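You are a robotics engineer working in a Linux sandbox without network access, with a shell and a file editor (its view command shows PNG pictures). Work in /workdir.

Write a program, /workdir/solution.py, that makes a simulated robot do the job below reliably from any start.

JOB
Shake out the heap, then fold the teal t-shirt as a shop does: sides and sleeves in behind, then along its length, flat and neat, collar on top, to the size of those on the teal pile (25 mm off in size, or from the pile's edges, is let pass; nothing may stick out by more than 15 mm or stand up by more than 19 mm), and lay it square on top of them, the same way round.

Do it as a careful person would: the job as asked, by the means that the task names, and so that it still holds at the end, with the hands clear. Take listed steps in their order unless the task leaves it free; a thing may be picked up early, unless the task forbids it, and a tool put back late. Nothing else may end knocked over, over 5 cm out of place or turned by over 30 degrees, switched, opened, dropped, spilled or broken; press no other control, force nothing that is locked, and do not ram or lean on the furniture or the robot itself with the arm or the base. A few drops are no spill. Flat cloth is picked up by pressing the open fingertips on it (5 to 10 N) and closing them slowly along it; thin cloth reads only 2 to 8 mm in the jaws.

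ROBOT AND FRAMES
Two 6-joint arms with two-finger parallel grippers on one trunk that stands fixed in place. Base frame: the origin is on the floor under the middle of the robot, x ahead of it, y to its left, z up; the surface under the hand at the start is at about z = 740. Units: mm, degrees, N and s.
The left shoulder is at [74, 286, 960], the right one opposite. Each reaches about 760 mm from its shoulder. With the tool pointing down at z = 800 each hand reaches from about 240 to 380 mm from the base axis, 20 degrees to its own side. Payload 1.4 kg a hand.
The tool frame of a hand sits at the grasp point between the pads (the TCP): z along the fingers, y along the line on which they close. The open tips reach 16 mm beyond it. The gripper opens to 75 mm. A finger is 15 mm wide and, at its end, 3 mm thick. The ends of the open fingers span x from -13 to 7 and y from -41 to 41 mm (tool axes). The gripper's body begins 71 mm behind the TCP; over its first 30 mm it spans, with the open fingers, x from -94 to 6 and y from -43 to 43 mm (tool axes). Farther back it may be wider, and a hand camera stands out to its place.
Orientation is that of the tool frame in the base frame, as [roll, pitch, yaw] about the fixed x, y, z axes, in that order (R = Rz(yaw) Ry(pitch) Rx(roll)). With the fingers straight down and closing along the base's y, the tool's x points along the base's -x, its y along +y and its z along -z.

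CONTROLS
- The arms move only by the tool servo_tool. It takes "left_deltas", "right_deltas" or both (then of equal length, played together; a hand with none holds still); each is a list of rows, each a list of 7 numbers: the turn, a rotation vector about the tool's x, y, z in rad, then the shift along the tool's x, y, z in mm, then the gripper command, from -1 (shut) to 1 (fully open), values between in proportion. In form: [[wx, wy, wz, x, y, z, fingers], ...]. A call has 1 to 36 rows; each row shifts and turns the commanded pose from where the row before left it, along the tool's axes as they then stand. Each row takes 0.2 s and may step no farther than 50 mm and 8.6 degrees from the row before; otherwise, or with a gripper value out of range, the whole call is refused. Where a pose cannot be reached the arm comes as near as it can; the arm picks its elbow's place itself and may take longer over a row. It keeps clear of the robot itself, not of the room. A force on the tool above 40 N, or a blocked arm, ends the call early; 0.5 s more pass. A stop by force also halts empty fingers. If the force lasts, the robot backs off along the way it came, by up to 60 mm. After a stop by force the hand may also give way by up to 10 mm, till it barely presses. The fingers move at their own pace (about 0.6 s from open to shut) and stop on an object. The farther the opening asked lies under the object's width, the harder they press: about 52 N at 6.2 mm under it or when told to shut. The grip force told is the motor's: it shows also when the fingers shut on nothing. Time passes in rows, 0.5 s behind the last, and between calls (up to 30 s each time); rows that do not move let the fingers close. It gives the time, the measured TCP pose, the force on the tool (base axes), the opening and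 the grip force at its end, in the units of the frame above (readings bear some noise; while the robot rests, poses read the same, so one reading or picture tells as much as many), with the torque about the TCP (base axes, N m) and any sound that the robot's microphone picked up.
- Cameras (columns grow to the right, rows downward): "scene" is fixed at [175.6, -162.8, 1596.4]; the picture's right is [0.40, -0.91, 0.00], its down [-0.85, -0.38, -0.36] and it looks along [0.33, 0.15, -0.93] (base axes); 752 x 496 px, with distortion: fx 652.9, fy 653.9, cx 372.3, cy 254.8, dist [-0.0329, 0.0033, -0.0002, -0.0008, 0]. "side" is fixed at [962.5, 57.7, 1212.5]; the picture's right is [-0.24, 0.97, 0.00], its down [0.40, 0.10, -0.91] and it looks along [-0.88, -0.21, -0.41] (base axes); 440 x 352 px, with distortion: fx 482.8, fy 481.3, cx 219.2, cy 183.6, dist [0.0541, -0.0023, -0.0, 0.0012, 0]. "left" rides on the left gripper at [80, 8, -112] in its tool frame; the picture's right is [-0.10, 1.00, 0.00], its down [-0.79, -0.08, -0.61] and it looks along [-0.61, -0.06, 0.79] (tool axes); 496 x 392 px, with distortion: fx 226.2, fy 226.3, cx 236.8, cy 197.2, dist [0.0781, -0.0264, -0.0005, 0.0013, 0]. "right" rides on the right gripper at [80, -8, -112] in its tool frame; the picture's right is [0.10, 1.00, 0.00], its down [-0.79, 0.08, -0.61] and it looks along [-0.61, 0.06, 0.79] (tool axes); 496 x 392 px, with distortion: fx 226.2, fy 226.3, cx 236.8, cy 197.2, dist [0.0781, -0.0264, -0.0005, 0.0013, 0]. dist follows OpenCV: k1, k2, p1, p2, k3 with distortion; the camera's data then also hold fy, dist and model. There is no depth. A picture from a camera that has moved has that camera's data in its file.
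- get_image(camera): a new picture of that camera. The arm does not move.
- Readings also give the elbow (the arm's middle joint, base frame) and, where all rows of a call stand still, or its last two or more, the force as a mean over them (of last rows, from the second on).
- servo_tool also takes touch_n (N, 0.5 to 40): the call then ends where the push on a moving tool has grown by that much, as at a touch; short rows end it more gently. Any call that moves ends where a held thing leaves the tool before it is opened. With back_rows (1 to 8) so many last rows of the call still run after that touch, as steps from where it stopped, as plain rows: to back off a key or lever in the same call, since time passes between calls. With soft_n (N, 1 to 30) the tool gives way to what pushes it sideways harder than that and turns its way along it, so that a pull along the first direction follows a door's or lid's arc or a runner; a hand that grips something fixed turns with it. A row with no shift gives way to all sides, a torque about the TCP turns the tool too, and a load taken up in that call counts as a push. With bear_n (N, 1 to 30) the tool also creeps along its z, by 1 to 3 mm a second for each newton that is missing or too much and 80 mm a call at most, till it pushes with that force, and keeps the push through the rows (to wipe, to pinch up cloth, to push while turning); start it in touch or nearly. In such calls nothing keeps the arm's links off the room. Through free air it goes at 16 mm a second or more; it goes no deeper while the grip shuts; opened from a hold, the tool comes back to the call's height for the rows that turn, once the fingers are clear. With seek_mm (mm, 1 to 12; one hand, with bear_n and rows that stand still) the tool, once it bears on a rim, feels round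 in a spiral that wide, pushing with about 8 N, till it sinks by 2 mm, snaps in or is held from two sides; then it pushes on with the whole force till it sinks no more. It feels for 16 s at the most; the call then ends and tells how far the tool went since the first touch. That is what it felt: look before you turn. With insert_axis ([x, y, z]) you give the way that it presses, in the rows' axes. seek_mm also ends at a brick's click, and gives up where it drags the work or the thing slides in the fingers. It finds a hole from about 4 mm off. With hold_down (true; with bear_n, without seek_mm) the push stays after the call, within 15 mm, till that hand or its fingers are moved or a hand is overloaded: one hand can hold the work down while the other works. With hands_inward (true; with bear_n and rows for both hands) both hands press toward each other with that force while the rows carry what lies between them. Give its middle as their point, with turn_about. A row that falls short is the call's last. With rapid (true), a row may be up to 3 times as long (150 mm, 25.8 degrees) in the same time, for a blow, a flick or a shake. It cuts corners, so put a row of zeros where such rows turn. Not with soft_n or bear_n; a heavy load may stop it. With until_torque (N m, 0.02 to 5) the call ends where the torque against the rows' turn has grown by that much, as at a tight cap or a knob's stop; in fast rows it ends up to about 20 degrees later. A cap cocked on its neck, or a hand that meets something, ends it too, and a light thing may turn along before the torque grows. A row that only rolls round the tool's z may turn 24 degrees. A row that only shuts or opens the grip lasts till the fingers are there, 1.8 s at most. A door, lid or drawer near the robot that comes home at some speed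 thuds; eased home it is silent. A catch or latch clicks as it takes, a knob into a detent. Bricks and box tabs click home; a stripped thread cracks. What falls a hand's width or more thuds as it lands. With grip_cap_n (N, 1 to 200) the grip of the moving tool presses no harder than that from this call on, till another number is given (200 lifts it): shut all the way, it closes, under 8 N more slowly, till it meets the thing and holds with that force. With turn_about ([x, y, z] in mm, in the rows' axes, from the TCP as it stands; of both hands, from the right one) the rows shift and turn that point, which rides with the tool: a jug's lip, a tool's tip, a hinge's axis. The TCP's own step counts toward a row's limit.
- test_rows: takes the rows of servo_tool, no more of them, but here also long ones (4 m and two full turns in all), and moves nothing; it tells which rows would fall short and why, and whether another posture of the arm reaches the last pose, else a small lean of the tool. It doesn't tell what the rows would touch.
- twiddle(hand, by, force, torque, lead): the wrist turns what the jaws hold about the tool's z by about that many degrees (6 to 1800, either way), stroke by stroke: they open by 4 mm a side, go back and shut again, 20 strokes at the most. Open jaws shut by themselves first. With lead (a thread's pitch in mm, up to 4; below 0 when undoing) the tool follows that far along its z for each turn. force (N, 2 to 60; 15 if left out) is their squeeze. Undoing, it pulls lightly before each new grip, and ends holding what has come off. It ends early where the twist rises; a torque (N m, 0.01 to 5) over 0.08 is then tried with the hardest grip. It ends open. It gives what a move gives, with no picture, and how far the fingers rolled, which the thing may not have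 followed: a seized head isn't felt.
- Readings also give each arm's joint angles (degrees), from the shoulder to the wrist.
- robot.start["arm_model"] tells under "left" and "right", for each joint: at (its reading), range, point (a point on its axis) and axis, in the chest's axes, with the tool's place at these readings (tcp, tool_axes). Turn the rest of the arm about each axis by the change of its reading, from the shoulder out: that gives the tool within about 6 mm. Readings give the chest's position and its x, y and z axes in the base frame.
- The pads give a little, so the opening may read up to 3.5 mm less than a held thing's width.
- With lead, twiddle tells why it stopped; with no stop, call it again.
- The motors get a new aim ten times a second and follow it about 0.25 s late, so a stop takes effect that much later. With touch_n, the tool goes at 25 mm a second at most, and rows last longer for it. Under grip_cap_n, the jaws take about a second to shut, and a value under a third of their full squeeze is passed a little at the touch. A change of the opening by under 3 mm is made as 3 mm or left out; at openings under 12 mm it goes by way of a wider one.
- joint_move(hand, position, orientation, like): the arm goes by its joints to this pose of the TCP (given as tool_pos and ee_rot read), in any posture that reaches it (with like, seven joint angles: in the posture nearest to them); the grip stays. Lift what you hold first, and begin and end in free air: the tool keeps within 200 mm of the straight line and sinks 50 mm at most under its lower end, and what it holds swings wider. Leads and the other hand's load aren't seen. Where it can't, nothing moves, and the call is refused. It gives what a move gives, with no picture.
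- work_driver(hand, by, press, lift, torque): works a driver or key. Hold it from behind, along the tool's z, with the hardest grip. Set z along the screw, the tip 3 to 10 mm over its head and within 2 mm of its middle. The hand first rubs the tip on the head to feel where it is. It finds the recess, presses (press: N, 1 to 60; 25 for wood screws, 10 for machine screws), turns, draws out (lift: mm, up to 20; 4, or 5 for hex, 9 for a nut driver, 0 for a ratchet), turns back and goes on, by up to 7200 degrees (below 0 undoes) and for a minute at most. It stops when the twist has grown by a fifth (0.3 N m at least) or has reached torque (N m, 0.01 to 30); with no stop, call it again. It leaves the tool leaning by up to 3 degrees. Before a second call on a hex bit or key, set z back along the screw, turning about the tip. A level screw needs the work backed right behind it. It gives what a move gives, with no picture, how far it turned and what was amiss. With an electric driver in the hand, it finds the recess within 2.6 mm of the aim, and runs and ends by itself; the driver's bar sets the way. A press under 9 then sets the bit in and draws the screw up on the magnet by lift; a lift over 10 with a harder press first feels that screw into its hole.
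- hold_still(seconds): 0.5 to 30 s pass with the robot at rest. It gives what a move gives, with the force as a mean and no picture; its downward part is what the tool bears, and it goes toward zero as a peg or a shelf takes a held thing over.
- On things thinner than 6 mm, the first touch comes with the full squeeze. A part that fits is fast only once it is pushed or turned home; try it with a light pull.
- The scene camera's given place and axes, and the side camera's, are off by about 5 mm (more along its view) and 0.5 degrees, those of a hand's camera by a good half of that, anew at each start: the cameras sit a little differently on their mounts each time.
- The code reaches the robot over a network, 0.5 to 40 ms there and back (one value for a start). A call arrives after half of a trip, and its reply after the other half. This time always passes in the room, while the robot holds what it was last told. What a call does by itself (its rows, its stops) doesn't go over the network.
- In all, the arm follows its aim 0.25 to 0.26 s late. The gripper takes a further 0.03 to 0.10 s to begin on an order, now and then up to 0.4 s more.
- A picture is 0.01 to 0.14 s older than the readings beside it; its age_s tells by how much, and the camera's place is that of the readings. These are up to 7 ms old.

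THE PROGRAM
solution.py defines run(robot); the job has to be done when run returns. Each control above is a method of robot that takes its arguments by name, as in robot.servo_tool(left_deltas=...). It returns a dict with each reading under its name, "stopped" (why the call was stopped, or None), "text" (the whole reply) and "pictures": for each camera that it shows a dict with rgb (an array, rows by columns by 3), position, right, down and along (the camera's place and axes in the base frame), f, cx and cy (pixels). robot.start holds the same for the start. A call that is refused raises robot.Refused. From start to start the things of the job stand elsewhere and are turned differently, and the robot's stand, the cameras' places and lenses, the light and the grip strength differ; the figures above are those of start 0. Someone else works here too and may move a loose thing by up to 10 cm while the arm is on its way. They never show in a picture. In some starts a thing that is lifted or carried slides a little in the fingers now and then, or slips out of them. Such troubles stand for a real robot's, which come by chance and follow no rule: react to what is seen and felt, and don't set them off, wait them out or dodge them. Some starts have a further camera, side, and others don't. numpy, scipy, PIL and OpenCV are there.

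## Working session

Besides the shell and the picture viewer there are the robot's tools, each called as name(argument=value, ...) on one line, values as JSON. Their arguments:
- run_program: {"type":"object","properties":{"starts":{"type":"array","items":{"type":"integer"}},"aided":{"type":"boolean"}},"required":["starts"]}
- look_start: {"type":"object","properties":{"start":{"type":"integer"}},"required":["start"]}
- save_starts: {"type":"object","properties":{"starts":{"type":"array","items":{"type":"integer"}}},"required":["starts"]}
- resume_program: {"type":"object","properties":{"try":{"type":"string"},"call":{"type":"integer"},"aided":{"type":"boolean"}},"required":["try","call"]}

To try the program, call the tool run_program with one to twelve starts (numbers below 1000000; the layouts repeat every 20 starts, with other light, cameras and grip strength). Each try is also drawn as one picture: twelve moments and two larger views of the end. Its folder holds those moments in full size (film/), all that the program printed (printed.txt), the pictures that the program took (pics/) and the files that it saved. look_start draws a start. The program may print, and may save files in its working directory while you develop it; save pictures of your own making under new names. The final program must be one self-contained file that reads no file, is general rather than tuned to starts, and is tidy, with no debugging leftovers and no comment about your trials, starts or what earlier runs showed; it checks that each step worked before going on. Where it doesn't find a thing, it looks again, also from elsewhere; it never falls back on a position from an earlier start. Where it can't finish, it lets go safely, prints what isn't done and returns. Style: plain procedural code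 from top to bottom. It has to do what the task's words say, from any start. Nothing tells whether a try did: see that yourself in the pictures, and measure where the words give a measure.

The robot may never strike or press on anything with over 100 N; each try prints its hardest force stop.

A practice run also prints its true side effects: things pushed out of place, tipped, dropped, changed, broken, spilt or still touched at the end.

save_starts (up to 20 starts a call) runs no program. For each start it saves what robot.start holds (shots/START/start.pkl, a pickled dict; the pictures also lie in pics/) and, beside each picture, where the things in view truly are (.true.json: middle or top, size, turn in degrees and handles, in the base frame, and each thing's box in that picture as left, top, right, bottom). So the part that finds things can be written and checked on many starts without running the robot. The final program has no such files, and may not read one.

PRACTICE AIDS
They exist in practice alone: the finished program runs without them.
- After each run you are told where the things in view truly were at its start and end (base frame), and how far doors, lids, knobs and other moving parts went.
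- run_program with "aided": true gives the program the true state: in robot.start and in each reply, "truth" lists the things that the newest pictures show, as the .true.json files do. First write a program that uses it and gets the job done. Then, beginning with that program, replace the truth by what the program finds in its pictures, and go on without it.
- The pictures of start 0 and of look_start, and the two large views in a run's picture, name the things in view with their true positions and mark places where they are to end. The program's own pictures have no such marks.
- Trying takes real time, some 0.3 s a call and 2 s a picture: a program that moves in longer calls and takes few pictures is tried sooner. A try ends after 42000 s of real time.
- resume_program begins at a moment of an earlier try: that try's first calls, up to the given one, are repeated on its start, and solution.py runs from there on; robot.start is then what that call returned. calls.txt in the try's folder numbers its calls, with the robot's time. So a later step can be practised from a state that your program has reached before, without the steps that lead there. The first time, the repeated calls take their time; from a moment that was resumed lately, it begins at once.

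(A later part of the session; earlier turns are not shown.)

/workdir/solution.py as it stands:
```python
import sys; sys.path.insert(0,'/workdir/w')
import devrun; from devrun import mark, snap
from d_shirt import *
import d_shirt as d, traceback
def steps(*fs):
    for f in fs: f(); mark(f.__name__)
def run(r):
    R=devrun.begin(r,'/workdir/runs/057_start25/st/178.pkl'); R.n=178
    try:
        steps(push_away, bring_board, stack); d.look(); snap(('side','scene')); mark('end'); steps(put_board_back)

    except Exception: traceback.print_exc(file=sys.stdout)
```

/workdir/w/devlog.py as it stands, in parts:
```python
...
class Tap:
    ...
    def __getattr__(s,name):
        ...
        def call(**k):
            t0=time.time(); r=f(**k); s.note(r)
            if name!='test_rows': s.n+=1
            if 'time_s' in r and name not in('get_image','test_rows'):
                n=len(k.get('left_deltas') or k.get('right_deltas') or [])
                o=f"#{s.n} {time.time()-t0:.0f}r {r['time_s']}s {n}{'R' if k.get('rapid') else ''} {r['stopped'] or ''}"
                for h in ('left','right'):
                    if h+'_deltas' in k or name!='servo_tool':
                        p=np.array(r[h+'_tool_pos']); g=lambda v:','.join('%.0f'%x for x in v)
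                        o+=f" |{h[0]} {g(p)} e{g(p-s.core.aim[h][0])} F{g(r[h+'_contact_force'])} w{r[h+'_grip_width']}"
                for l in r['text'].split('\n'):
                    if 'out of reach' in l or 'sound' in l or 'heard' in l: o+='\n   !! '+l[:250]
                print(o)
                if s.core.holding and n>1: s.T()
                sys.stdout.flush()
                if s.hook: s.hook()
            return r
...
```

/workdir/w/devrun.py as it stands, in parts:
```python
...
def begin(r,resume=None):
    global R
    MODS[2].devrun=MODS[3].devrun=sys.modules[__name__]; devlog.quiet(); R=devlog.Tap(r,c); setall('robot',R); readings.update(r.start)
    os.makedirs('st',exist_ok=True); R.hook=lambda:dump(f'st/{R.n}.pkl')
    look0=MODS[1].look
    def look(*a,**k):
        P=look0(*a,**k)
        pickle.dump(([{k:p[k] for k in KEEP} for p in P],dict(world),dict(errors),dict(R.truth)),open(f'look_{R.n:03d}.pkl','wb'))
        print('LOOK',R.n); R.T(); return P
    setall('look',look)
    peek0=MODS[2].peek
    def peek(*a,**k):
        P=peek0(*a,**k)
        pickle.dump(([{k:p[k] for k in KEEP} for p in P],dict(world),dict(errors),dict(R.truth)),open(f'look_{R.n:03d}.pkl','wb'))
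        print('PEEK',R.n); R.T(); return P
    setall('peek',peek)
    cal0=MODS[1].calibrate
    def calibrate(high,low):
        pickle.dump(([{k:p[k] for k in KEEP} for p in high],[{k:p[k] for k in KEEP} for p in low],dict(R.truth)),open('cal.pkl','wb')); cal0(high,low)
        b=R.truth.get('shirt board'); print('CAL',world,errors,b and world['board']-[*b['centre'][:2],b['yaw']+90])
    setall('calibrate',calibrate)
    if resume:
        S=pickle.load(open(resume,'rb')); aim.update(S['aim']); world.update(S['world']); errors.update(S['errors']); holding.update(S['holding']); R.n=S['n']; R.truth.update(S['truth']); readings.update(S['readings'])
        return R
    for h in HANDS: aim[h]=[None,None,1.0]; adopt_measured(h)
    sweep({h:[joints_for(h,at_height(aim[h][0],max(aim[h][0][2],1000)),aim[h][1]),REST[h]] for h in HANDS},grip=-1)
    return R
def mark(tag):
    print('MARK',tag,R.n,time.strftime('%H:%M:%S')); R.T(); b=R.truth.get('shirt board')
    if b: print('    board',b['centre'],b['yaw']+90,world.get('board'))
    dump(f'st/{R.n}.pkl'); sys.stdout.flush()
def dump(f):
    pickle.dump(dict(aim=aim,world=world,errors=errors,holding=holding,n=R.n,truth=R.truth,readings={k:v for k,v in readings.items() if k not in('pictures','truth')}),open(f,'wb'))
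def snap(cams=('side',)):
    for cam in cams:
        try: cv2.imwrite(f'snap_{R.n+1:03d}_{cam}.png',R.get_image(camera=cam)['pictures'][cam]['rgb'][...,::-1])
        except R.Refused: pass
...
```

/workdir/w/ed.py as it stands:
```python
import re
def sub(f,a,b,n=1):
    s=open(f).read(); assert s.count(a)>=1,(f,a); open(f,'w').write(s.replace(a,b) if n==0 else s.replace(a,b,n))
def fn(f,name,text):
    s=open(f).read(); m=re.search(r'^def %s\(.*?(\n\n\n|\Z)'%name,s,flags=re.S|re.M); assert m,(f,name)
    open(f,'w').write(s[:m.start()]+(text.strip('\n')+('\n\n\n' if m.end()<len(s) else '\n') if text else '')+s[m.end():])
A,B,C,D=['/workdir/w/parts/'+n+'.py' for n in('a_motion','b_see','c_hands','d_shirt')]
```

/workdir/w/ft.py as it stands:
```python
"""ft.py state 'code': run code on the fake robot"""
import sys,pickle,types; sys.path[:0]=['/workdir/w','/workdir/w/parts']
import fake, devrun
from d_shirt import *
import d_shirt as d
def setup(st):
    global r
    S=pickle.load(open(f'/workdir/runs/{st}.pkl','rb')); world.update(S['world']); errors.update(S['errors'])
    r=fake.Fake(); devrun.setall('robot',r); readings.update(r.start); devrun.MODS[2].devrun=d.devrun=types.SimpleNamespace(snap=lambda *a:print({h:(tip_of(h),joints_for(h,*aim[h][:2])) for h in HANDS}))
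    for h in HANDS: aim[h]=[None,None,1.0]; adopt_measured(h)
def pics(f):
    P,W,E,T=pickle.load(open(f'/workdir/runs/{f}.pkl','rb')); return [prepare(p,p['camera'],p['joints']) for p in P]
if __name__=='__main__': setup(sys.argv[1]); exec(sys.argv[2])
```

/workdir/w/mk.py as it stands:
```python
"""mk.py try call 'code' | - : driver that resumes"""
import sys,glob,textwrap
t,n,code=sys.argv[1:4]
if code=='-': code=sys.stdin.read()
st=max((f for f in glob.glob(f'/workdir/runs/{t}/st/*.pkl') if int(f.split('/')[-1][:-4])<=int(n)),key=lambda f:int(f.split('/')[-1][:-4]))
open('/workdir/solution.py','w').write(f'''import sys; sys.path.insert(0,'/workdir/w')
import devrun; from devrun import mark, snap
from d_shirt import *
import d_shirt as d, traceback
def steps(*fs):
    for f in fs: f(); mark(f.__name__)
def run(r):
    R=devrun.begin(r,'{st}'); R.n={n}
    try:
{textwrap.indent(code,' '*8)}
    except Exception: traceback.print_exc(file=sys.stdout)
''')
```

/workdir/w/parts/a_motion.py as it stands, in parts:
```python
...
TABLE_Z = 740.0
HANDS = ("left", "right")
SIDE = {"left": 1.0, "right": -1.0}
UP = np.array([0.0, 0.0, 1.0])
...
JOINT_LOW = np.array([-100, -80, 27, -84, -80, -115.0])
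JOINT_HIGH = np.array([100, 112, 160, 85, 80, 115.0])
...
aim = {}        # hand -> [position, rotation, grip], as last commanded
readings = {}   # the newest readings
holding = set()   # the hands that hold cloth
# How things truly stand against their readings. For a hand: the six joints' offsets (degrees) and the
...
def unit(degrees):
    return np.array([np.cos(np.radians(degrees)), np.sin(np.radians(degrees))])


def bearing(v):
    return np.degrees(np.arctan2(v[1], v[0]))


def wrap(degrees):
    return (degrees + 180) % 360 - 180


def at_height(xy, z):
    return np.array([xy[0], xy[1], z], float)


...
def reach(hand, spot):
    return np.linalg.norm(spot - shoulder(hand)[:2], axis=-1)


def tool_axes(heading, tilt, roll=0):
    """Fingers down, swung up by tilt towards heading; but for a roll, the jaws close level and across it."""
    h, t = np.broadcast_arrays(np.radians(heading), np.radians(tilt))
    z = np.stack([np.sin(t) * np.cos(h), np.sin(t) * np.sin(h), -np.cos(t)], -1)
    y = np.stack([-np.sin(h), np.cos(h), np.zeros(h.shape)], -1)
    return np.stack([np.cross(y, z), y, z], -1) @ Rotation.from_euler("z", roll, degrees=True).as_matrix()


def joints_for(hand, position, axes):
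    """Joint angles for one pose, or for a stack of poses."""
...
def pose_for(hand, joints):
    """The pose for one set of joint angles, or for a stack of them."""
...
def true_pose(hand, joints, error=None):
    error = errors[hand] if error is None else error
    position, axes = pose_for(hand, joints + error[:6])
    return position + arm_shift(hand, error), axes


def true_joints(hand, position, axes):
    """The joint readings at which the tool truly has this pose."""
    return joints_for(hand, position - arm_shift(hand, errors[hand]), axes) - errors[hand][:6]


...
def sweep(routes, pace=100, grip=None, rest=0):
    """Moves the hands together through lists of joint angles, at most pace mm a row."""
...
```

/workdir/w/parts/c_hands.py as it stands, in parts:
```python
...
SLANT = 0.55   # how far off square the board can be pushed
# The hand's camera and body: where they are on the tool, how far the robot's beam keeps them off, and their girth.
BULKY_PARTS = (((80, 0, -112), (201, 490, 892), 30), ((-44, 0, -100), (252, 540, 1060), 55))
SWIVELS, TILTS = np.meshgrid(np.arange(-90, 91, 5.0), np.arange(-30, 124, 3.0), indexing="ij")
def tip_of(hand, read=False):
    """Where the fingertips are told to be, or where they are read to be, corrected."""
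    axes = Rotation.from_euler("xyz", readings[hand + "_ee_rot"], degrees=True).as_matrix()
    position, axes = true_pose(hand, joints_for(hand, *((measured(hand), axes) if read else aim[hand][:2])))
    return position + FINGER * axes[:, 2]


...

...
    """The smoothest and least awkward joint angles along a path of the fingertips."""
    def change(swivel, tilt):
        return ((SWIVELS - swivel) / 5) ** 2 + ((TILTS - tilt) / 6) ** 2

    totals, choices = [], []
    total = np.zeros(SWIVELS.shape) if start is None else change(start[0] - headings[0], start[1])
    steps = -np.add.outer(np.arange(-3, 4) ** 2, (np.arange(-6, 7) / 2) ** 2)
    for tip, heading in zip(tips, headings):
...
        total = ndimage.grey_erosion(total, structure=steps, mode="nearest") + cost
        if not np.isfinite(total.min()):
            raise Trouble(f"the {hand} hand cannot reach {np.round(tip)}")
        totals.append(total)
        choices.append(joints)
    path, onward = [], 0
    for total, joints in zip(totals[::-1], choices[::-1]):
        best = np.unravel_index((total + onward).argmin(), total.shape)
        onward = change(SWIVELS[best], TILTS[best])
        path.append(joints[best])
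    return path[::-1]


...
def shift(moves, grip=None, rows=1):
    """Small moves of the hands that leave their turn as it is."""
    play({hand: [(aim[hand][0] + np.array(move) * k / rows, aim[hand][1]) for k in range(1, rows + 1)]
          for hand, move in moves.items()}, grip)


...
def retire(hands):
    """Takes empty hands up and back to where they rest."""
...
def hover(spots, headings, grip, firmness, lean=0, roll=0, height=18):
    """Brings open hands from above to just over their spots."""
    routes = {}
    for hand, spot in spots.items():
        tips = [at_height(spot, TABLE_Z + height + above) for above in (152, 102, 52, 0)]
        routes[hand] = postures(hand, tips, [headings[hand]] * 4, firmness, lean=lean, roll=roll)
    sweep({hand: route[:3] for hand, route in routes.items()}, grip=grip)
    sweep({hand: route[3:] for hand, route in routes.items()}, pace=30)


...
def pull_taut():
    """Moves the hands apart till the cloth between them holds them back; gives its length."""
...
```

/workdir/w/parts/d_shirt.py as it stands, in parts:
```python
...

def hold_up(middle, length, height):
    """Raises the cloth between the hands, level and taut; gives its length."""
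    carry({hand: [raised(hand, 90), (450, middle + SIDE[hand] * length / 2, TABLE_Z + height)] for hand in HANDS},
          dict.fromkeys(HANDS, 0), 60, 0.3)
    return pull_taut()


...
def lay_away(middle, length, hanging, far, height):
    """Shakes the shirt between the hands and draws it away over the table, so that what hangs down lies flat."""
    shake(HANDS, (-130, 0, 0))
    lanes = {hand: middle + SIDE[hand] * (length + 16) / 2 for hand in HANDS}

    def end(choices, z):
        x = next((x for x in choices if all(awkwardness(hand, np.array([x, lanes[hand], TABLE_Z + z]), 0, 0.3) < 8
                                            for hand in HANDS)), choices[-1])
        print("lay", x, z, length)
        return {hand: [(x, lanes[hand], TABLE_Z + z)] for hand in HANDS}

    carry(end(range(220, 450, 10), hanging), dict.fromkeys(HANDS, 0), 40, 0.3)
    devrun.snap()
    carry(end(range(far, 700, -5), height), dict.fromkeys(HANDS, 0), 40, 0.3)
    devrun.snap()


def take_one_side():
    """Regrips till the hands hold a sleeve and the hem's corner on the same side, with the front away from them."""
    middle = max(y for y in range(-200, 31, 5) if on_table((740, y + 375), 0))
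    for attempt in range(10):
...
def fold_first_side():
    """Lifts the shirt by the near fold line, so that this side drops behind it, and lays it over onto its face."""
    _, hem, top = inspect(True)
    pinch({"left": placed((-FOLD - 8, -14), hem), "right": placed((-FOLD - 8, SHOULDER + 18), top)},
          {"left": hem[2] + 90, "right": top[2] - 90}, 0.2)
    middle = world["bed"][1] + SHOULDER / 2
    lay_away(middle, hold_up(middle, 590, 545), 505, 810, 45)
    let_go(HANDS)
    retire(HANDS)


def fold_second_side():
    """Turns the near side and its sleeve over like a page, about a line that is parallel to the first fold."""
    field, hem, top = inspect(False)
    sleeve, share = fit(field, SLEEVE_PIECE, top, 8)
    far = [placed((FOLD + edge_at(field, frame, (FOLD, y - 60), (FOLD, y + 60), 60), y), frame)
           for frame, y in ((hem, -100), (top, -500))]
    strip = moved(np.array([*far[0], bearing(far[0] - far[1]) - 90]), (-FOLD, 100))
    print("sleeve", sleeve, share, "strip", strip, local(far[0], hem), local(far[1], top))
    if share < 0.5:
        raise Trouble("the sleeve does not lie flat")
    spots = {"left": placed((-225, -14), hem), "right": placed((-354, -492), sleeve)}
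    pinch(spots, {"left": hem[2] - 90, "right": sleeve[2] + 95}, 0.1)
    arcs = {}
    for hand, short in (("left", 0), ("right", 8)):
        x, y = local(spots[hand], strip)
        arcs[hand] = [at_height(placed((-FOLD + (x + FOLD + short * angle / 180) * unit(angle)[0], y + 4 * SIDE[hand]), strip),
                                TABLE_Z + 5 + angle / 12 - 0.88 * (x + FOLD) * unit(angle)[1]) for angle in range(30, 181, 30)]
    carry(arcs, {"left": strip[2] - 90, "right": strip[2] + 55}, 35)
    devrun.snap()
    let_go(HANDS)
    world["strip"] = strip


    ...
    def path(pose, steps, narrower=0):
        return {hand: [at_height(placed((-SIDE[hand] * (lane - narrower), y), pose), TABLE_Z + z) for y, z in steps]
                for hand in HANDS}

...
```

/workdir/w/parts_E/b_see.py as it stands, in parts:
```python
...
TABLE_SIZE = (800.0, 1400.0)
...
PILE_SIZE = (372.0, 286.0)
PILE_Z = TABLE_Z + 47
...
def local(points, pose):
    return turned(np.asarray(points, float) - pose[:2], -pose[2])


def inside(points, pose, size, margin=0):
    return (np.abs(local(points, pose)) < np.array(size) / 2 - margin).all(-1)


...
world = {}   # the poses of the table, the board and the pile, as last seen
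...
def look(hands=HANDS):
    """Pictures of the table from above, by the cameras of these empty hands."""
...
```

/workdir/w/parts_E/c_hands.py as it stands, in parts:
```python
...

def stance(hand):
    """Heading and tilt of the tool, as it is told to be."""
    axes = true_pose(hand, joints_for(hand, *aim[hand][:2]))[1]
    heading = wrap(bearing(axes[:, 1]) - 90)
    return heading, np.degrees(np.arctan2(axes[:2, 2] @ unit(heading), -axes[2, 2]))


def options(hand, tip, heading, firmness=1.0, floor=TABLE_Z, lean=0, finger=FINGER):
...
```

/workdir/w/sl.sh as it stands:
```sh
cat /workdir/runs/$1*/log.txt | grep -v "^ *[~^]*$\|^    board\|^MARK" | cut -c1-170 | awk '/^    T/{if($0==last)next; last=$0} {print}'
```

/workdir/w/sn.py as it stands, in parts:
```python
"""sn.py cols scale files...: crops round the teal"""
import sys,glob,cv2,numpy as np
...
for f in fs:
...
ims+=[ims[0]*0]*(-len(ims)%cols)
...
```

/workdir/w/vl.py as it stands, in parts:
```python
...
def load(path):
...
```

```bash
cd /workdir && sh w/sl.sh 060 | grep -v "w0.0 |r\|^LOOK"; cat runs/060_start25/calls.txt | tail -3; python3 - <<'E'
import pickle
S=pickle.load(open('/workdir/runs/060_start25/st/189.pkl','rb')); print(S['readings']['text'])
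E
```

```text
    T [[567, 165, 749], [593, 40, 743], [508, 162, 767], [439, 73, 748]] neck [623, 117, 742] open 0.27 top 779.0
packet [288.   61.8   7.7] (354.31844715668194, 276.5) [287.3 357.6]
#186 2r 247.5s 6R  |l 300,230,842 e7,-0,7 F0,1,2 w44.8 |r 340,-97,838 e1,-3,3 F1,-0,2 w44.3
#187 1r 248.4s 2  |l 296,229,788 e3,-1,7 F-2,-2,2 w44.8 |r 340,-97,787 e2,-2,3 F0,1,2 w44.3
#188 1r 249.6s 3  |l 296,229,762 e3,-1,17 F-2,2,10 w44.6 |r 338,-97,763 e-1,-3,17 F-6,-10,14 w43.9
#189 7r 251.2s 8 stopped in row 6 (right hand): the force on the tool passed its limit at 40 N (the readings are from after the stop); the commanded pose is now the measu
Traceback (most recent call last):
  File "solution.py", line 10, in run
    steps(push_away, bring_board, stack); d.look(); snap(('side','scene')); mark('end'); steps(put_board_back)
  File "solution.py", line 6, in steps
    for f in fs: f(); mark(f.__name__)
  File "/workdir/w/parts/d_shirt.py", line 421, in push_away
    grips = scoop(packet, width)
  File "/workdir/w/parts/d_shirt.py", line 392, in scoop
    steer(grips, packet, [(0, 12, 15), (5, -44, 15)], pace=10)
  File "/workdir/w/parts/d_shirt.py", line 404, in steer
    carry({hand: [at_height(placed(point[:2], pose), point[2]) for point in path] for hand, path in paths.items()},
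  File "/workdir/w/parts/c_hands.py", line 81, in carry
    sweep(routes, 140)
  File "/workdir/w/parts/a_motion.py", line 175, in sweep
    play({hand: path + path[-1:] * rest for hand, path in poses.items()}, grip)
  File "/workdir/w/parts/a_motion.py", line 154, in play
    raise Trouble(reply["stopped"] or "an arm fell short of its aim")
a_motion.Trouble: stopped in row 6 (right hand): the force on the tool passed its limit at 40 N (the readings are from after the stop); the commanded pose is now the meas
187 248.4 s servo_tool
188 249.6 s servo_tool
189 251.2 s servo_tool
time_s: 249.6
left_tool_pos: [296.3, 229.0, 761.8]
left_ee_rot: [-127.8, 6.4, -177.6]
left_contact_force: [-2.5, 2.3, 9.6]
left_moment: [0.18, 0.07, 0.01]
left_grip_width: 44.6
left_grip_force: 0.1
left_joint angles: [-13.2, 36.7, 0.0, 133.1, 17.8, 37.9, -17.7]
left_elbow: [233.1, 341.2, 1172.0]
right_tool_pos: [337.9, -97.2, 763.4]
right_ee_rot: [123.9, -0.2, 160.2]
right_contact_force: [-5.5, -9.9, 13.8]
right_moment: [-0.34, 0.03, -0.1]
right_grip_width: 43.9
right_grip_force: 0.1
right_joint angles: [12.0, 39.9, 0.0, 143.8, -41.7, 45.0, 48.1]
right_elbow: [245.1, -261.1, 1162.8]
left joints allow a turn about the tool's z of: [100.0, -150.0]
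right joints allow a turn about the tool's z of: [70.0, -170.0]
the left forearm leant on something, up to 9 N
chest position: [-0.5, -0.6, 960.1]
chest axes: [[1.0, 0.0, 0.0006], [0.0, 1.0, 0.0004], [-0.0006, -0.0004, 1.0]]
```

View /workdir/runs/060_start25/film.png

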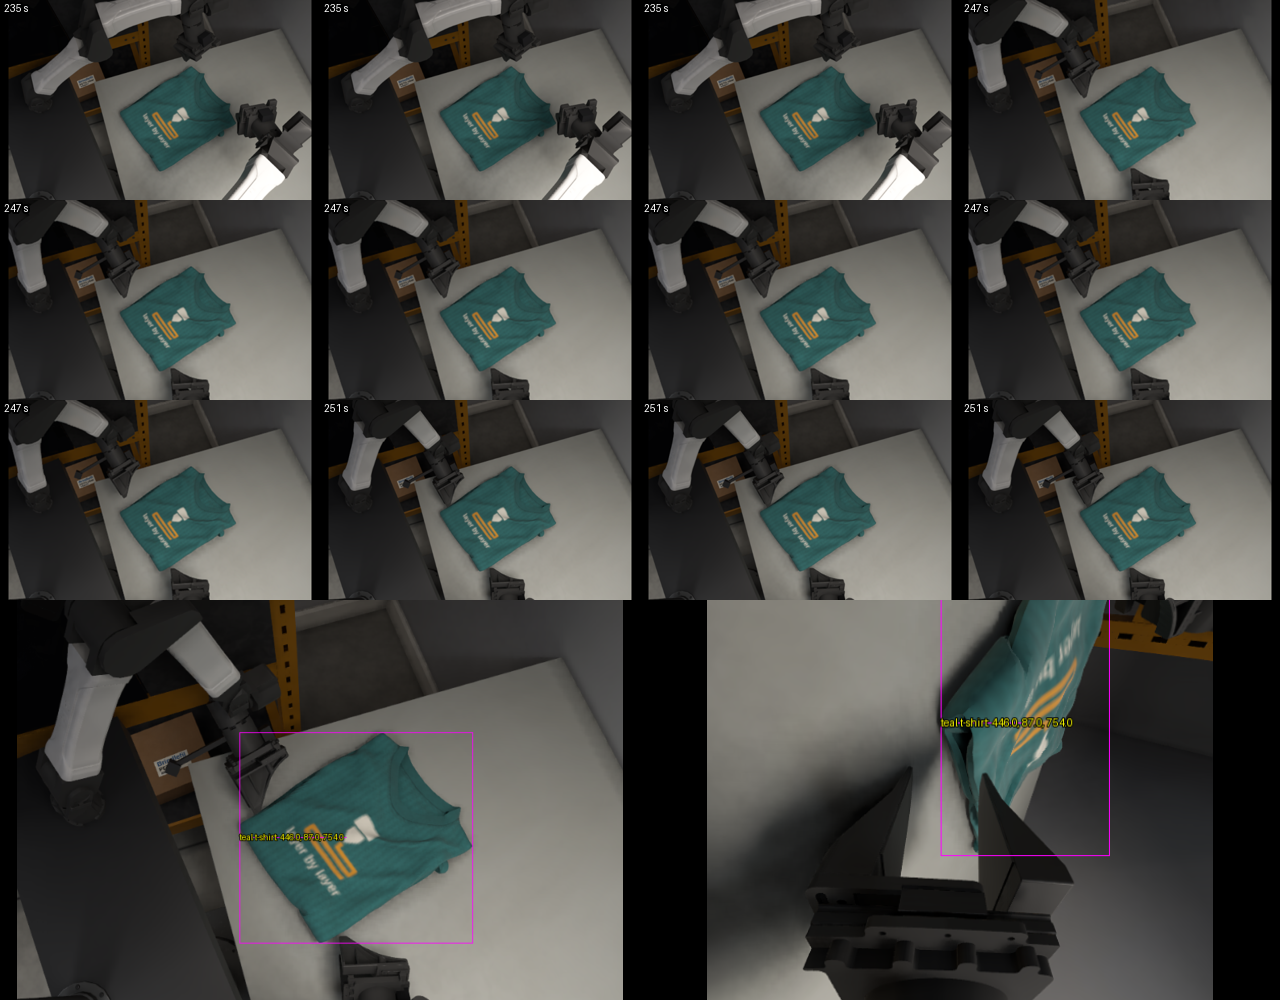

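```bash
cd /workdir && python3 - <<'E'
import pickle,glob,re,collections
kinds=collections.Counter()
for f in sorted(glob.glob('/workdir/runs/*/st/*.pkl')):
    try: S=pickle.load(open(f,'rb'))
    except Exception: continue
    t=S.get('readings',{}).get('text','')
    for l in t.split('\n'):
        k=re.sub(r'-?[\d.]+','N',l)[:70]; kinds[k]+=1
        if 'leant' in l or 'bump' in l or 'struck' in l: print(f[14:],l,S['readings']['left_tool_pos'],S['readings']['left_elbow'],S['readings']['right_tool_pos'])
for k,v in kinds.most_common(): print(v,k)
E
```

```text
042_start25/st/163.pkl the left forearm leant on something, up to 5 N [677.2, 82.6, 886.3] [314.9, 216.9, 1049.9] [417.6, 59.8, 856.9]
042_start25/st/164.pkl the right forearm leant on something, up to 5 N [673.8, 74.3, 872.1] [314.1, 213.0, 1050.0] [434.4, 60.3, 843.3]
060_start25/st/189.pkl the left forearm leant on something, up to 9 N [296.3, 229.0, 761.8] [233.1, 341.2, 1172.0] [337.9, -97.2, 763.4]
1341 time_s: N
1341 left_tool_pos: [N, N, N]
1341 left_ee_rot: [N, N, N]
1341 left_contact_force: [N, N, N]
1341 left_moment: [N, N, N]
1341 left_grip_width: N
1341 left_grip_force: N
1341 left_joint angles: [N, N, N, N, N, N, N]
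1341 left_elbow: [N, N, N]
1341 right_tool_pos: [N, N, N]
1341 right_ee_rot: [N, N, N]
1341 right_contact_force: [N, N, N]
1341 right_moment: [N, N, N]
1341 right_grip_width: N
1341 right_grip_force: N
1341 right_joint angles: [N, N, N, N, N, N, N]
1341 right_elbow: [N, N, N]
1341 chest position: [N, N, N]
1341 chest axes: [[N, N, N], [N, N, N], [N, N, N]]
1178 right joints allow a turn about the tool's z of: [N, N]
998 left joints allow a turn about the tool's z of: [N, N]
121 left_mean force: [N, N, N]
121 right_mean force: [N, N, N]
3 left hand out of reach, approached as far as the arm can: row N (row N
3 right hand out of reach, approached as far as the arm can: row N (row 
2 the left forearm leant on something, up to N N
1 the right forearm leant on something, up to N N
```

```bash
cd /workdir && sed -i "s/if 'out of reach' in l or/if 'out of reach' in l or 'leant' in l or/" w/devlog.py && ls runs/037_start25/*.pkl runs/037_start25/snap* runs/046_start25/*.pkl runs/046_start25/snap* runs/037_start32/*.pkl; cat w/lk.py
```

```text
runs/037_start25/cal.pkl
runs/037_start25/look_009.pkl
runs/037_start25/look_034.pkl
runs/037_start25/look_041.pkl
runs/037_start25/look_054.pkl
runs/037_start25/look_076.pkl
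runs/037_start25/look_098.pkl
runs/037_start25/look_120.pkl
runs/037_start25/look_138.pkl
runs/037_start25/snap_068_side.png
runs/037_start25/snap_070_side.png
runs/037_start25/snap_086_side.png
runs/037_start25/snap_088_side.png
runs/037_start25/snap_108_side.png
runs/037_start25/snap_110_side.png
runs/037_start25/snap_126_side.png
runs/037_start25/snap_128_side.png
runs/037_start32/cal.pkl
runs/037_start32/look_009.pkl
runs/037_start32/look_034.pkl
runs/037_start32/look_041.pkl
runs/037_start32/look_054.pkl
runs/037_start32/look_075.pkl
runs/037_start32/look_097.pkl
runs/046_start25/look_120.pkl
runs/046_start25/look_142.pkl
runs/046_start25/look_163.pkl
runs/046_start25/look_178.pkl
runs/046_start25/snap_126_side.png
runs/046_start25/snap_148_side.png
runs/046_start25/snap_149_scene.png
runs/046_start25/snap_152_side.png
runs/046_start25/snap_153_scene.png
runs/046_start25/snap_164_side.png
runs/046_start25/snap_165_scene.png
"""lk.py cols run_start:n ... : maps of looks"""
from vl import *
import os; os.system("rm -f /workdir/w/o.png")
args=sys.argv[1:]; S=1; box=(100,950,-600,600)
if args[0].startswith('-s'): S=int(args.pop(0)[2:])
if args[0].startswith('-b'): box=eval(args.pop(0)[2:])
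cols=int(args.pop(0)); ims=[]
for a in args:
    r,ns=a.split(':'); r,s=r.split('_'); d=glob.glob(f'/workdir/runs/{int(r):03d}_start{s}')[0]
    fs=[f'{d}/look_{int(n):03d}.pkl' for n in ns.split(',')] if ns[0]!='>' else [f for f in sorted(glob.glob(d+'/look_*')) if int(f[-7:-4])>int(ns[1:])]
    for f in fs:
        P,t=load(f); m=colour(P,745,S,1.3); truthdots(m,t,S); m=crop(m,*box,S).copy(); cv2.putText(m,f'{r}_{s}:{f[-7:-4]}',(4,14),0,.5,(255,255,0)); ims.append(m)
save('o.png',[ims[i:i+cols] for i in range(0,len(ims),cols)])
```

```bash
cd /workdir && python3 w/lk.py -s2 -b300,900,-500,330 3 37_25:98,120,138; python3 w/sn.py 3 640 '037_start25/snap_1*side*' '046*/snap_126*'
```

```text
(no output)
```

View /workdir/w/o.png

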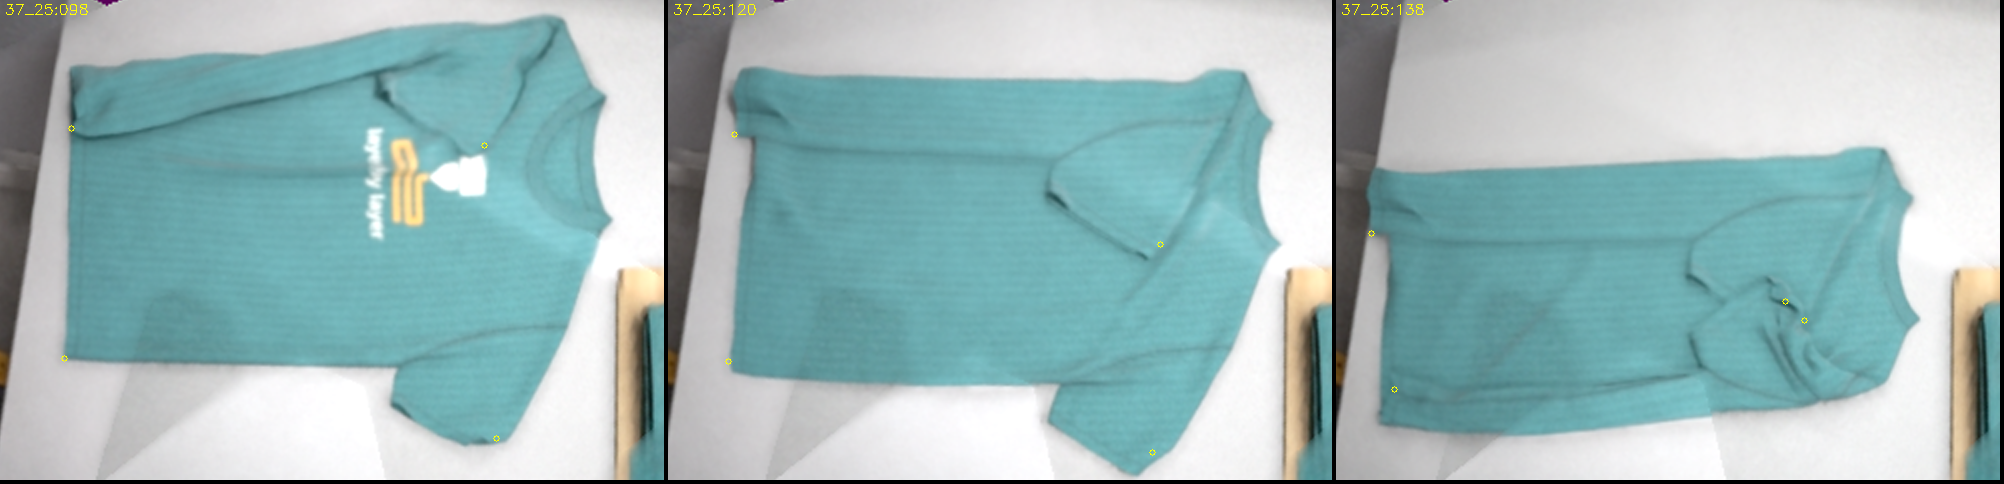

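View /workdir/w/o2.png

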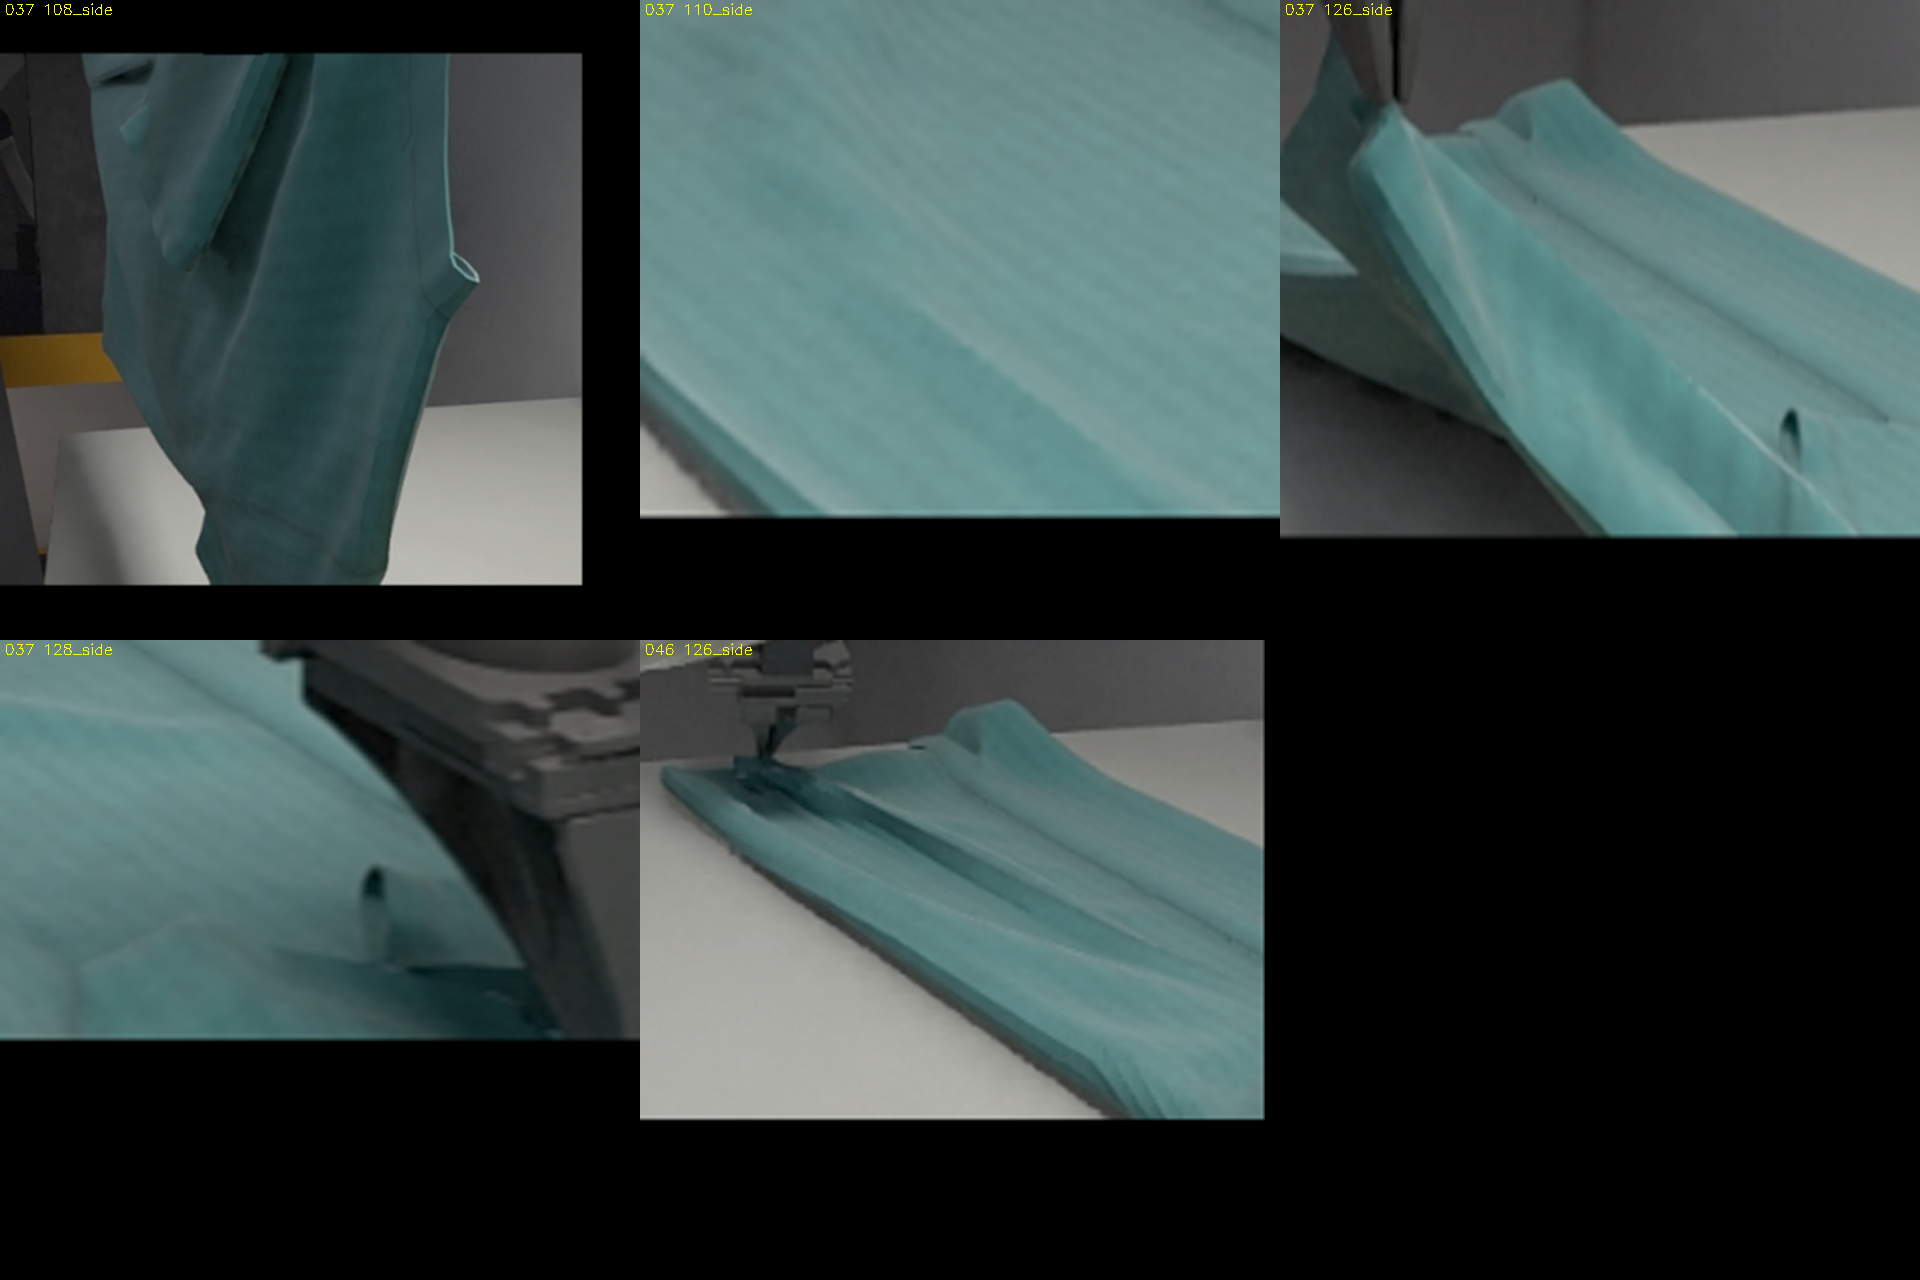

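```bash
cd /workdir && python3 - <<'E'
import sys; sys.path.insert(0,'w')
from ed import *
sub(A,'holding = set()','rolls = dict.fromkeys(HANDS, 0.0)   # how far each hand is rolled about its fingers, camera inward\nholding = set()')
sub(C,'''# The hand's camera and body: where they are on the tool, how far the robot's beam keeps them off, and their girth.
BULKY_PARTS = (((80, 0, -112), (201, 490, 892), 30), ((-44, 0, -100), (252, 540, 1060), 55))''',
'''# The hand's camera, body and wrist: where they are on the tool, how far the robot's beam keeps them off, and their girth.
BULKY_PARTS = (((80, 0, -112), (201, 490, 892), 30), ((-44, 0, -100), (252, 540, 1060), 55), ((-44, 0, -166), (0, 0, 0), 55))''')
fn(C,'stance','''
def stance(hand):
    """Heading and tilt of the tool, as it is told to be."""
    axes = true_pose(hand, joints_for(hand, *aim[hand][:2]))[1]
    heading = wrap(bearing(axes[:, :2] @ unit(90 + rolls[hand] * SIDE[hand])) - 90)
    return heading, np.degrees(np.arctan2(axes[:2, 2] @ unit(heading), -axes[2, 2]))
''')
fn(C,'options','''
def options(hand, tip, heading, firmness=1.0, lean=0, roll=0, finger=FINGER):
    """Joint angles and awkwardness of every stance that puts the fingertips here; inf where none does."""
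    axes = tool_axes(heading + SWIVELS, TILTS, -roll * SIDE[hand])
    joints = true_joints(hand, tip - finger * axes[..., 2], axes)
    room = np.minimum(joints - JOINT_LOW, JOINT_HIGH - joints)
    clear = room.min(-1) > 0
    for corner, gap in (((100, 0, -112), 22), ((0, 50, -75), -8), ((0, -50, -75), -8)):
        place = at_height(tip, max(tip[2], TABLE_Z + 6)) + axes @ np.subtract(corner, (0, 0, finger))
        clear &= place[..., 2] > gap + np.where(inside(place[..., :2], world["board"], PILE_SIZE, -15), PILE_Z, TABLE_Z)
    tool, axes = pose_for(hand, joints)
    clear &= reach(hand, (tool - axes @ (44.4, 0, 166.2))[..., :2]) > 80   # the wrist keeps off the turntable's axis
    for part, keep_out, girth in BULKY_PARTS:
        place = tool + axes @ part
        clear &= (np.abs(place) > keep_out).any(-1)
        clear &= local(place[..., :2], world["table"])[..., 1] < TABLE_SIZE[1] / 2 + 60 - girth
    cost = firmness * (SWIVELS / 20) ** 2 + ((TILTS - lean) / (12 if lean else 50)) ** 2
    cost += (np.maximum(0, 10 - room) ** 2).sum(-1) / 60
    return joints, np.where(clear, cost, np.inf)
''')
fn(C,'awkwardness','''
def awkwardness(hand, tip, heading=0.0, firmness=1.0, roll=0):
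    return options(hand, tip, heading, firmness, roll=roll)[1].min()
''')
sub(C,'def postures(hand, tips, headings, firmness=1.0, floor=TABLE_Z, lean=0, roll=0, start=None):','def postures(hand, tips, turns, firmness, lean, start=None):')
sub(C,'along a path of the fingertips."""','along a path of the fingertips; turns are headings and rolls."""')
sub(C,'start[0] - headings[0]','start[0] - turns[0][0]')
sub(C,'''    for tip, heading in zip(tips, headings):
        joints, cost = options(hand, tip, heading, firmness, floor, lean, roll)''','''    for tip, (heading, roll) in zip(tips, turns):
        joints, cost = options(hand, tip, heading, firmness, lean, roll)''')
fn(C,'carry','''
def carry(paths, headings=None, pace=45, firmness=1.0, lean=0, roll=None):
    """Moves the fingertips together along lines of points, turning evenly to the given headings and roll."""
    corners = {hand: np.array([tip_of(hand), *path], float) for hand, path in paths.items()}
    legs = np.max([np.linalg.norm(np.diff(points, axis=0), axis=1) for points in corners.values()], axis=0)
    turn = max(abs(heading - stance(hand)[0]) for hand, heading in headings.items()) if headings else 0
    counts = np.ceil(np.maximum(legs / pace, turn / 8 * legs / (legs.sum() + 1e-6))).clip(1).astype(int)
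    routes = {}
    for hand, points in corners.items():
        tips = np.vstack([np.linspace(a, b, count + 1)[1:] for a, b, count in zip(points, points[1:], counts)])
        first = stance(hand)
        last = headings[hand] if headings else first[0], rolls[hand] if roll is None else roll
        routes[hand] = postures(hand, tips, np.linspace((first[0], rolls[hand]), last, len(tips) + 1)[1:], firmness, lean, first)
    if roll is not None:
        rolls.update(dict.fromkeys(paths, roll))
    sweep(routes, 140)
''')
sub(C,'postures(hand, tips, [headings[hand]] * 4, firmness, lean=lean, roll=roll)','postures(hand, tips, [(headings[hand], roll)] * 4, firmness, lean)\n        rolls[hand] = roll')
fn(C,'let_go','''
def let_go(hands):
    """Opens the hands and draws them up."""
    holding.difference_update(hands)
    shift({hand: (0, 0, 0) for hand in hands}, grip=0.2)
    carry({hand: [tip_of(hand) + 40 * UP, at_height(tip_of(hand), max(tip_of(hand)[2] + 50, TABLE_Z + 200))]
           for hand in hands}, firmness=0.3)
''')
sub(D,'def hold_up(middle, length, height):','def hold_up(middle, length, height, roll=0):')
sub(D,'''          dict.fromkeys(HANDS, 0), 60, 0.3)
    return pull_taut()''','''          dict.fromkeys(HANDS, 0), 60, 0.3, roll=roll)
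    return pull_taut()''')
sub(D,'TABLE_Z + z]), 0, 0.3) < 8','TABLE_Z + z]), 0, 0.3, rolls[hand]) < 8')
sub(D,'{"left": hem[2] + 90, "right": top[2] - 90}, 0.2)','{"left": hem[2] - 90, "right": top[2] + 90}, 0.1, 2, 25)')
sub(D,'hold_up(middle, 590, 545)','hold_up(middle, 590, 545, -65)')
sub('/workdir/w/devrun.py',"holding.update(S['holding']);","holding.update(S['holding']); rolls.update(S.get('rolls',{}));")
sub('/workdir/w/devrun.py',"holding=holding,","holding=holding,rolls=rolls,")
E
sh w/sl.sl 037_start25 | sed -n '/^#91 /,/^#121 /p'
cat > w/t1.py <<'E'
P=pics("037_start25/look_098")
d.look=lambda *a:P
fold_first_side()
E
python3 w/ft.py 046_start25/st/128 "$(cat w/t1.py)"
```

```text
inspect [684.2 244.6  -1. ] 1.0 [666.3 241.5   3.1] 1.0
print 0.2711598746081505
lay 270 505 642.7838983831939
{'left': (array([ 270. ,  275.9, 1245. ]), array([-71.3, -31.8,  81. ,  84.9,  63.4,  19.6])), 'right': (array([ 270. , -382.9, 1245. ]), array([-30.8, -32.2,  80.5,  77. ,  26.7, -84.6]))}
lay 810 45 642.7838983831939
{'left': (array([810. , 275.9, 785. ]), array([-10.4,  85.9,  33.5,  -9.2,  24.3,  55.3])), 'right': (array([ 810. , -382.9,  785. ]), array([ -4.2,  90.4,  29. ,  -6.8,   4.3, -69.6]))}sh: w/sl.sl: No such file or directory
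```

```bash
cd /workdir && sh w/sl.sh 037_start25 | sed -n '/^#89 /,/^#114 /p'; python3 - <<'E'
import sys; sys.path.insert(0,'w')
from ed import *
sub(D,'(("left", 0), ("right", 8))','(("left", 8), ("right", 26))')
sub(D,'''    devrun.snap()
    let_go(HANDS)
    world["strip"] = strip''','''    devrun.snap()
    holding.clear()
    shift(dict.fromkeys(HANDS, (0, 0, 0)), grip=0.2)
    devrun.snap(("side", "left", "right"))
    carry({"left": [tip_of("left") + (55, 0, 0)]}, pace=20)
    devrun.snap(("side", "left"))
    let_go(HANDS)
    world["strip"] = strip''')
sub(D,'''    lay_away(middle, hold_up(middle, 590, 545, -65), 505, 810, 45)
''','''    devrun.snap(("left", "right"))
    lay_away(middle, hold_up(middle, 590, 545, -65), 505, 810, 45)
    devrun.snap(("left", "right"))
''')
E
python3 w/mk.py 037_start25 91 - <<E
steps(fold_first_side); snap(); steps(fold_second_side); retire(HANDS); d.look(); snap(('side','scene')); mark('end')
E
```

```text
#89 7r 116.3s 1  |l 796,258,875 e-0,-6,4 F-2,1,-0 w29.8 |r 809,-346,837 e-1,0,4 F-1,-1,1 w29.8
#90 4r 117.8s 3  |l 794,259,955 e-1,-5,-15 F-6,-0,-2 w29.8 |r 809,-347,921 e-2,-2,-11 F3,-0,-1 w29.8
#91 2r 120.3s 10R  |l 334,262,1112 e0,1,1 F2,-0,2 w29.8 |r 336,-295,1118 e-1,5,7 F-0,-0,1 w29.8
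    T [[740, 242, 750], [453, 251, 742], [353, -290, 741], [719, -274, 750]] neck [706, -408, 742] open 0.79 top 772.0
#92 2r 122.7s 9R  |l 469,169,1037 e-2,0,4 F-1,-0,-1 w0.0 |r 351,-113,1102 e-1,2,2 F0,2,2 w0.0
#95 3r 126.4s 15R  |l 369,89,1203 e-1,-1,-2 F0,-2,2 w0.0 |r 444,-516,1092 e-1,5,5 F-4,0,-4 w0.0
#98 2r 128.7s 8R  |l 334,259,1110 e0,-3,-1 F0,-1,-1 w0.0 |r 337,-303,1115 e0,-3,4 F2,-1,2 w0.0
LOOK 98
inspect [684.2 244.6  -1. ] 1.0 [666.3 241.5   3.1] 1.0
print 0.2711598746081505
#99 2r 131.1s 7R  |l 539,225,838 e3,-6,10 F0,0,0 w44.6 |r 553,-374,828 e4,3,10 F2,0,0 w44.8
#100 2r 132.1s 2  |l 541,226,784 e4,-6,9 F2,-0,1 w44.6 |r 550,-374,775 e1,3,9 F-1,-0,1 w44.8
#101 8r 133.2s 3  |l 539,229,762 e6,-6,22 F1,1,8 w44.6 |r 555,-376,757 e7,3,27 F-3,0,8 w44.8
#102 55r 138.7s 1  |l 540,228,763 e7,-8,23 F1,0,8 w3.6 |r 560,-379,756 e12,0,26 F-4,-0,6 w4.2
#103 33r 142.1s 13R  |l 428,235,1312 e-2,-3,-5 F-2,-1,-4 w3.2 |r 442,-340,1282 e-1,8,-2 F-1,1,-4 w4.0
    T [[485, 269, 922], [479, 260, 1240], [446, -275, 1068], [475, -267, 797]] neck [470, -369, 1154] open 0.15 top 1303.0
#104 6r 142.9s 1  |l 431,248,1310 e1,-10,-7 F0,-2,0 w3.2 |r 444,-355,1277 e1,12,-7 F2,3,1 w4.2
#105 5r 143.7s 1  |l 432,257,1312 e2,-16,-6 F-0,-4,-2 w3.2 |r 441,-361,1281 e-2,20,-2 F-1,4,-2 w4.6
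#106 18r 145.9s 8R  |l 444,254,1301 e13,-20,-17 F-0,-2,-2 w3.2 |r 451,-363,1270 e9,18,-13 F-0,2,-2 w4.6
    T [[402, 238, 915], [480, 275, 1219], [446, -270, 1070], [438, -275, 781]] neck [484, -387, 1140] open 0.15 top 1288.0
lay 280 505 618.81864338662
#107 11r 147.4s 5  |l 259,244,1276 e-1,-9,-0 F1,-3,1 w3.2 |r 272,-360,1245 e-1,10,-1 F0,4,-1 w4.4
    T [[294, 265, 882], [305, 267, 1201], [247, -272, 1046], [315, -272, 754]] neck [307, -384, 1113] open 0.13 top 1269.0
lay 770 45 618.81864338662
#109 30r 151.6s 17R  |l 752,254,820 e-2,-9,7 F-8,-0,0 w3.2 |r 760,-363,789 e0,9,4 F-3,0,2 w4.2
    T [[448, 258, 742], [735, 261, 748], [596, -282, 747], [335, -274, 741]] neck [675, -400, 743] open 0.68 top 806.0
#111 8r 152.5s 1  |l 754,257,821 e0,-7,7 F4,0,-1 w30.2 |r 763,-373,790 e3,-1,6 F4,-1,-0 w30.2
#112 8r 154.0s 4  |l 751,259,969 e0,-5,-1 F2,-0,-1 w30.2 |r 759,-373,923 e-1,-1,-14 F4,-2,-2 w30.2
#113 2r 156.2s 8R  |l 336,261,1116 e1,-0,5 F0,0,2 w30.2 |r 341,-299,1109 e4,1,-2 F1,0,1 w30.2
    T [[449, 255, 742], [733, 248, 742], [595, -285, 747], [335, -274, 741]] neck [671, -404, 742] open 0.74 top 783.0
#114 2r 158.5s 9R  |l 471,166,1037 e0,-3,3 F-2,0,-0 w0.0 |r 351,-114,1103 e-0,1,3 F-1,0,0 w0.0
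```

resume_program(try="037_start25", call=91, aided=true)

```text
start 25: the program ran to its end; ended at 174 s after 39 calls; force stops 0; side effects: shirt board was pushed out of place; shop shirt is still touched; picture: runs/061_start25/film.png
truly, at the start (base frame, mm): teal t-shirt middle [487.0, -131.0, 784.0], its own corners (two of the hem, then the upper outer ends) [[493.0, -37.0, 744.0], [504.0, -144.0, 742.0], [375.0, -33.0, 752.0], [557.0, -72.0, 741.0]], the middle of its top edge [440.0, -235.0, 745.0], 12% lying open
truly, at the end (base frame, mm): teal t-shirt middle [649.0, -108.0, 744.0], its own corners (two of the hem, then the upper outer ends) [[461.0, 247.0, 751.0], [748.0, 252.0, 748.0], [631.0, -283.0, 748.0], [361.0, -273.0, 740.0]], the middle of its top edge [699.0, -411.0, 742.0], 77% lying open; folded teal t-shirt middle [365.0, -594.0, 777.0], turned -89.0 degrees; shirt board middle [373.0, -598.0, 744.0], turned -91.0 degrees; folded teal t-shirt middle [371.0, -599.0, 758.0], turned -92.0 degrees
truly, parts that move: smoked cupboard door turns from 0 (shut) to 110 (open) degrees: 0 at the start, 0 to 0 on the way, 0 at the end
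```

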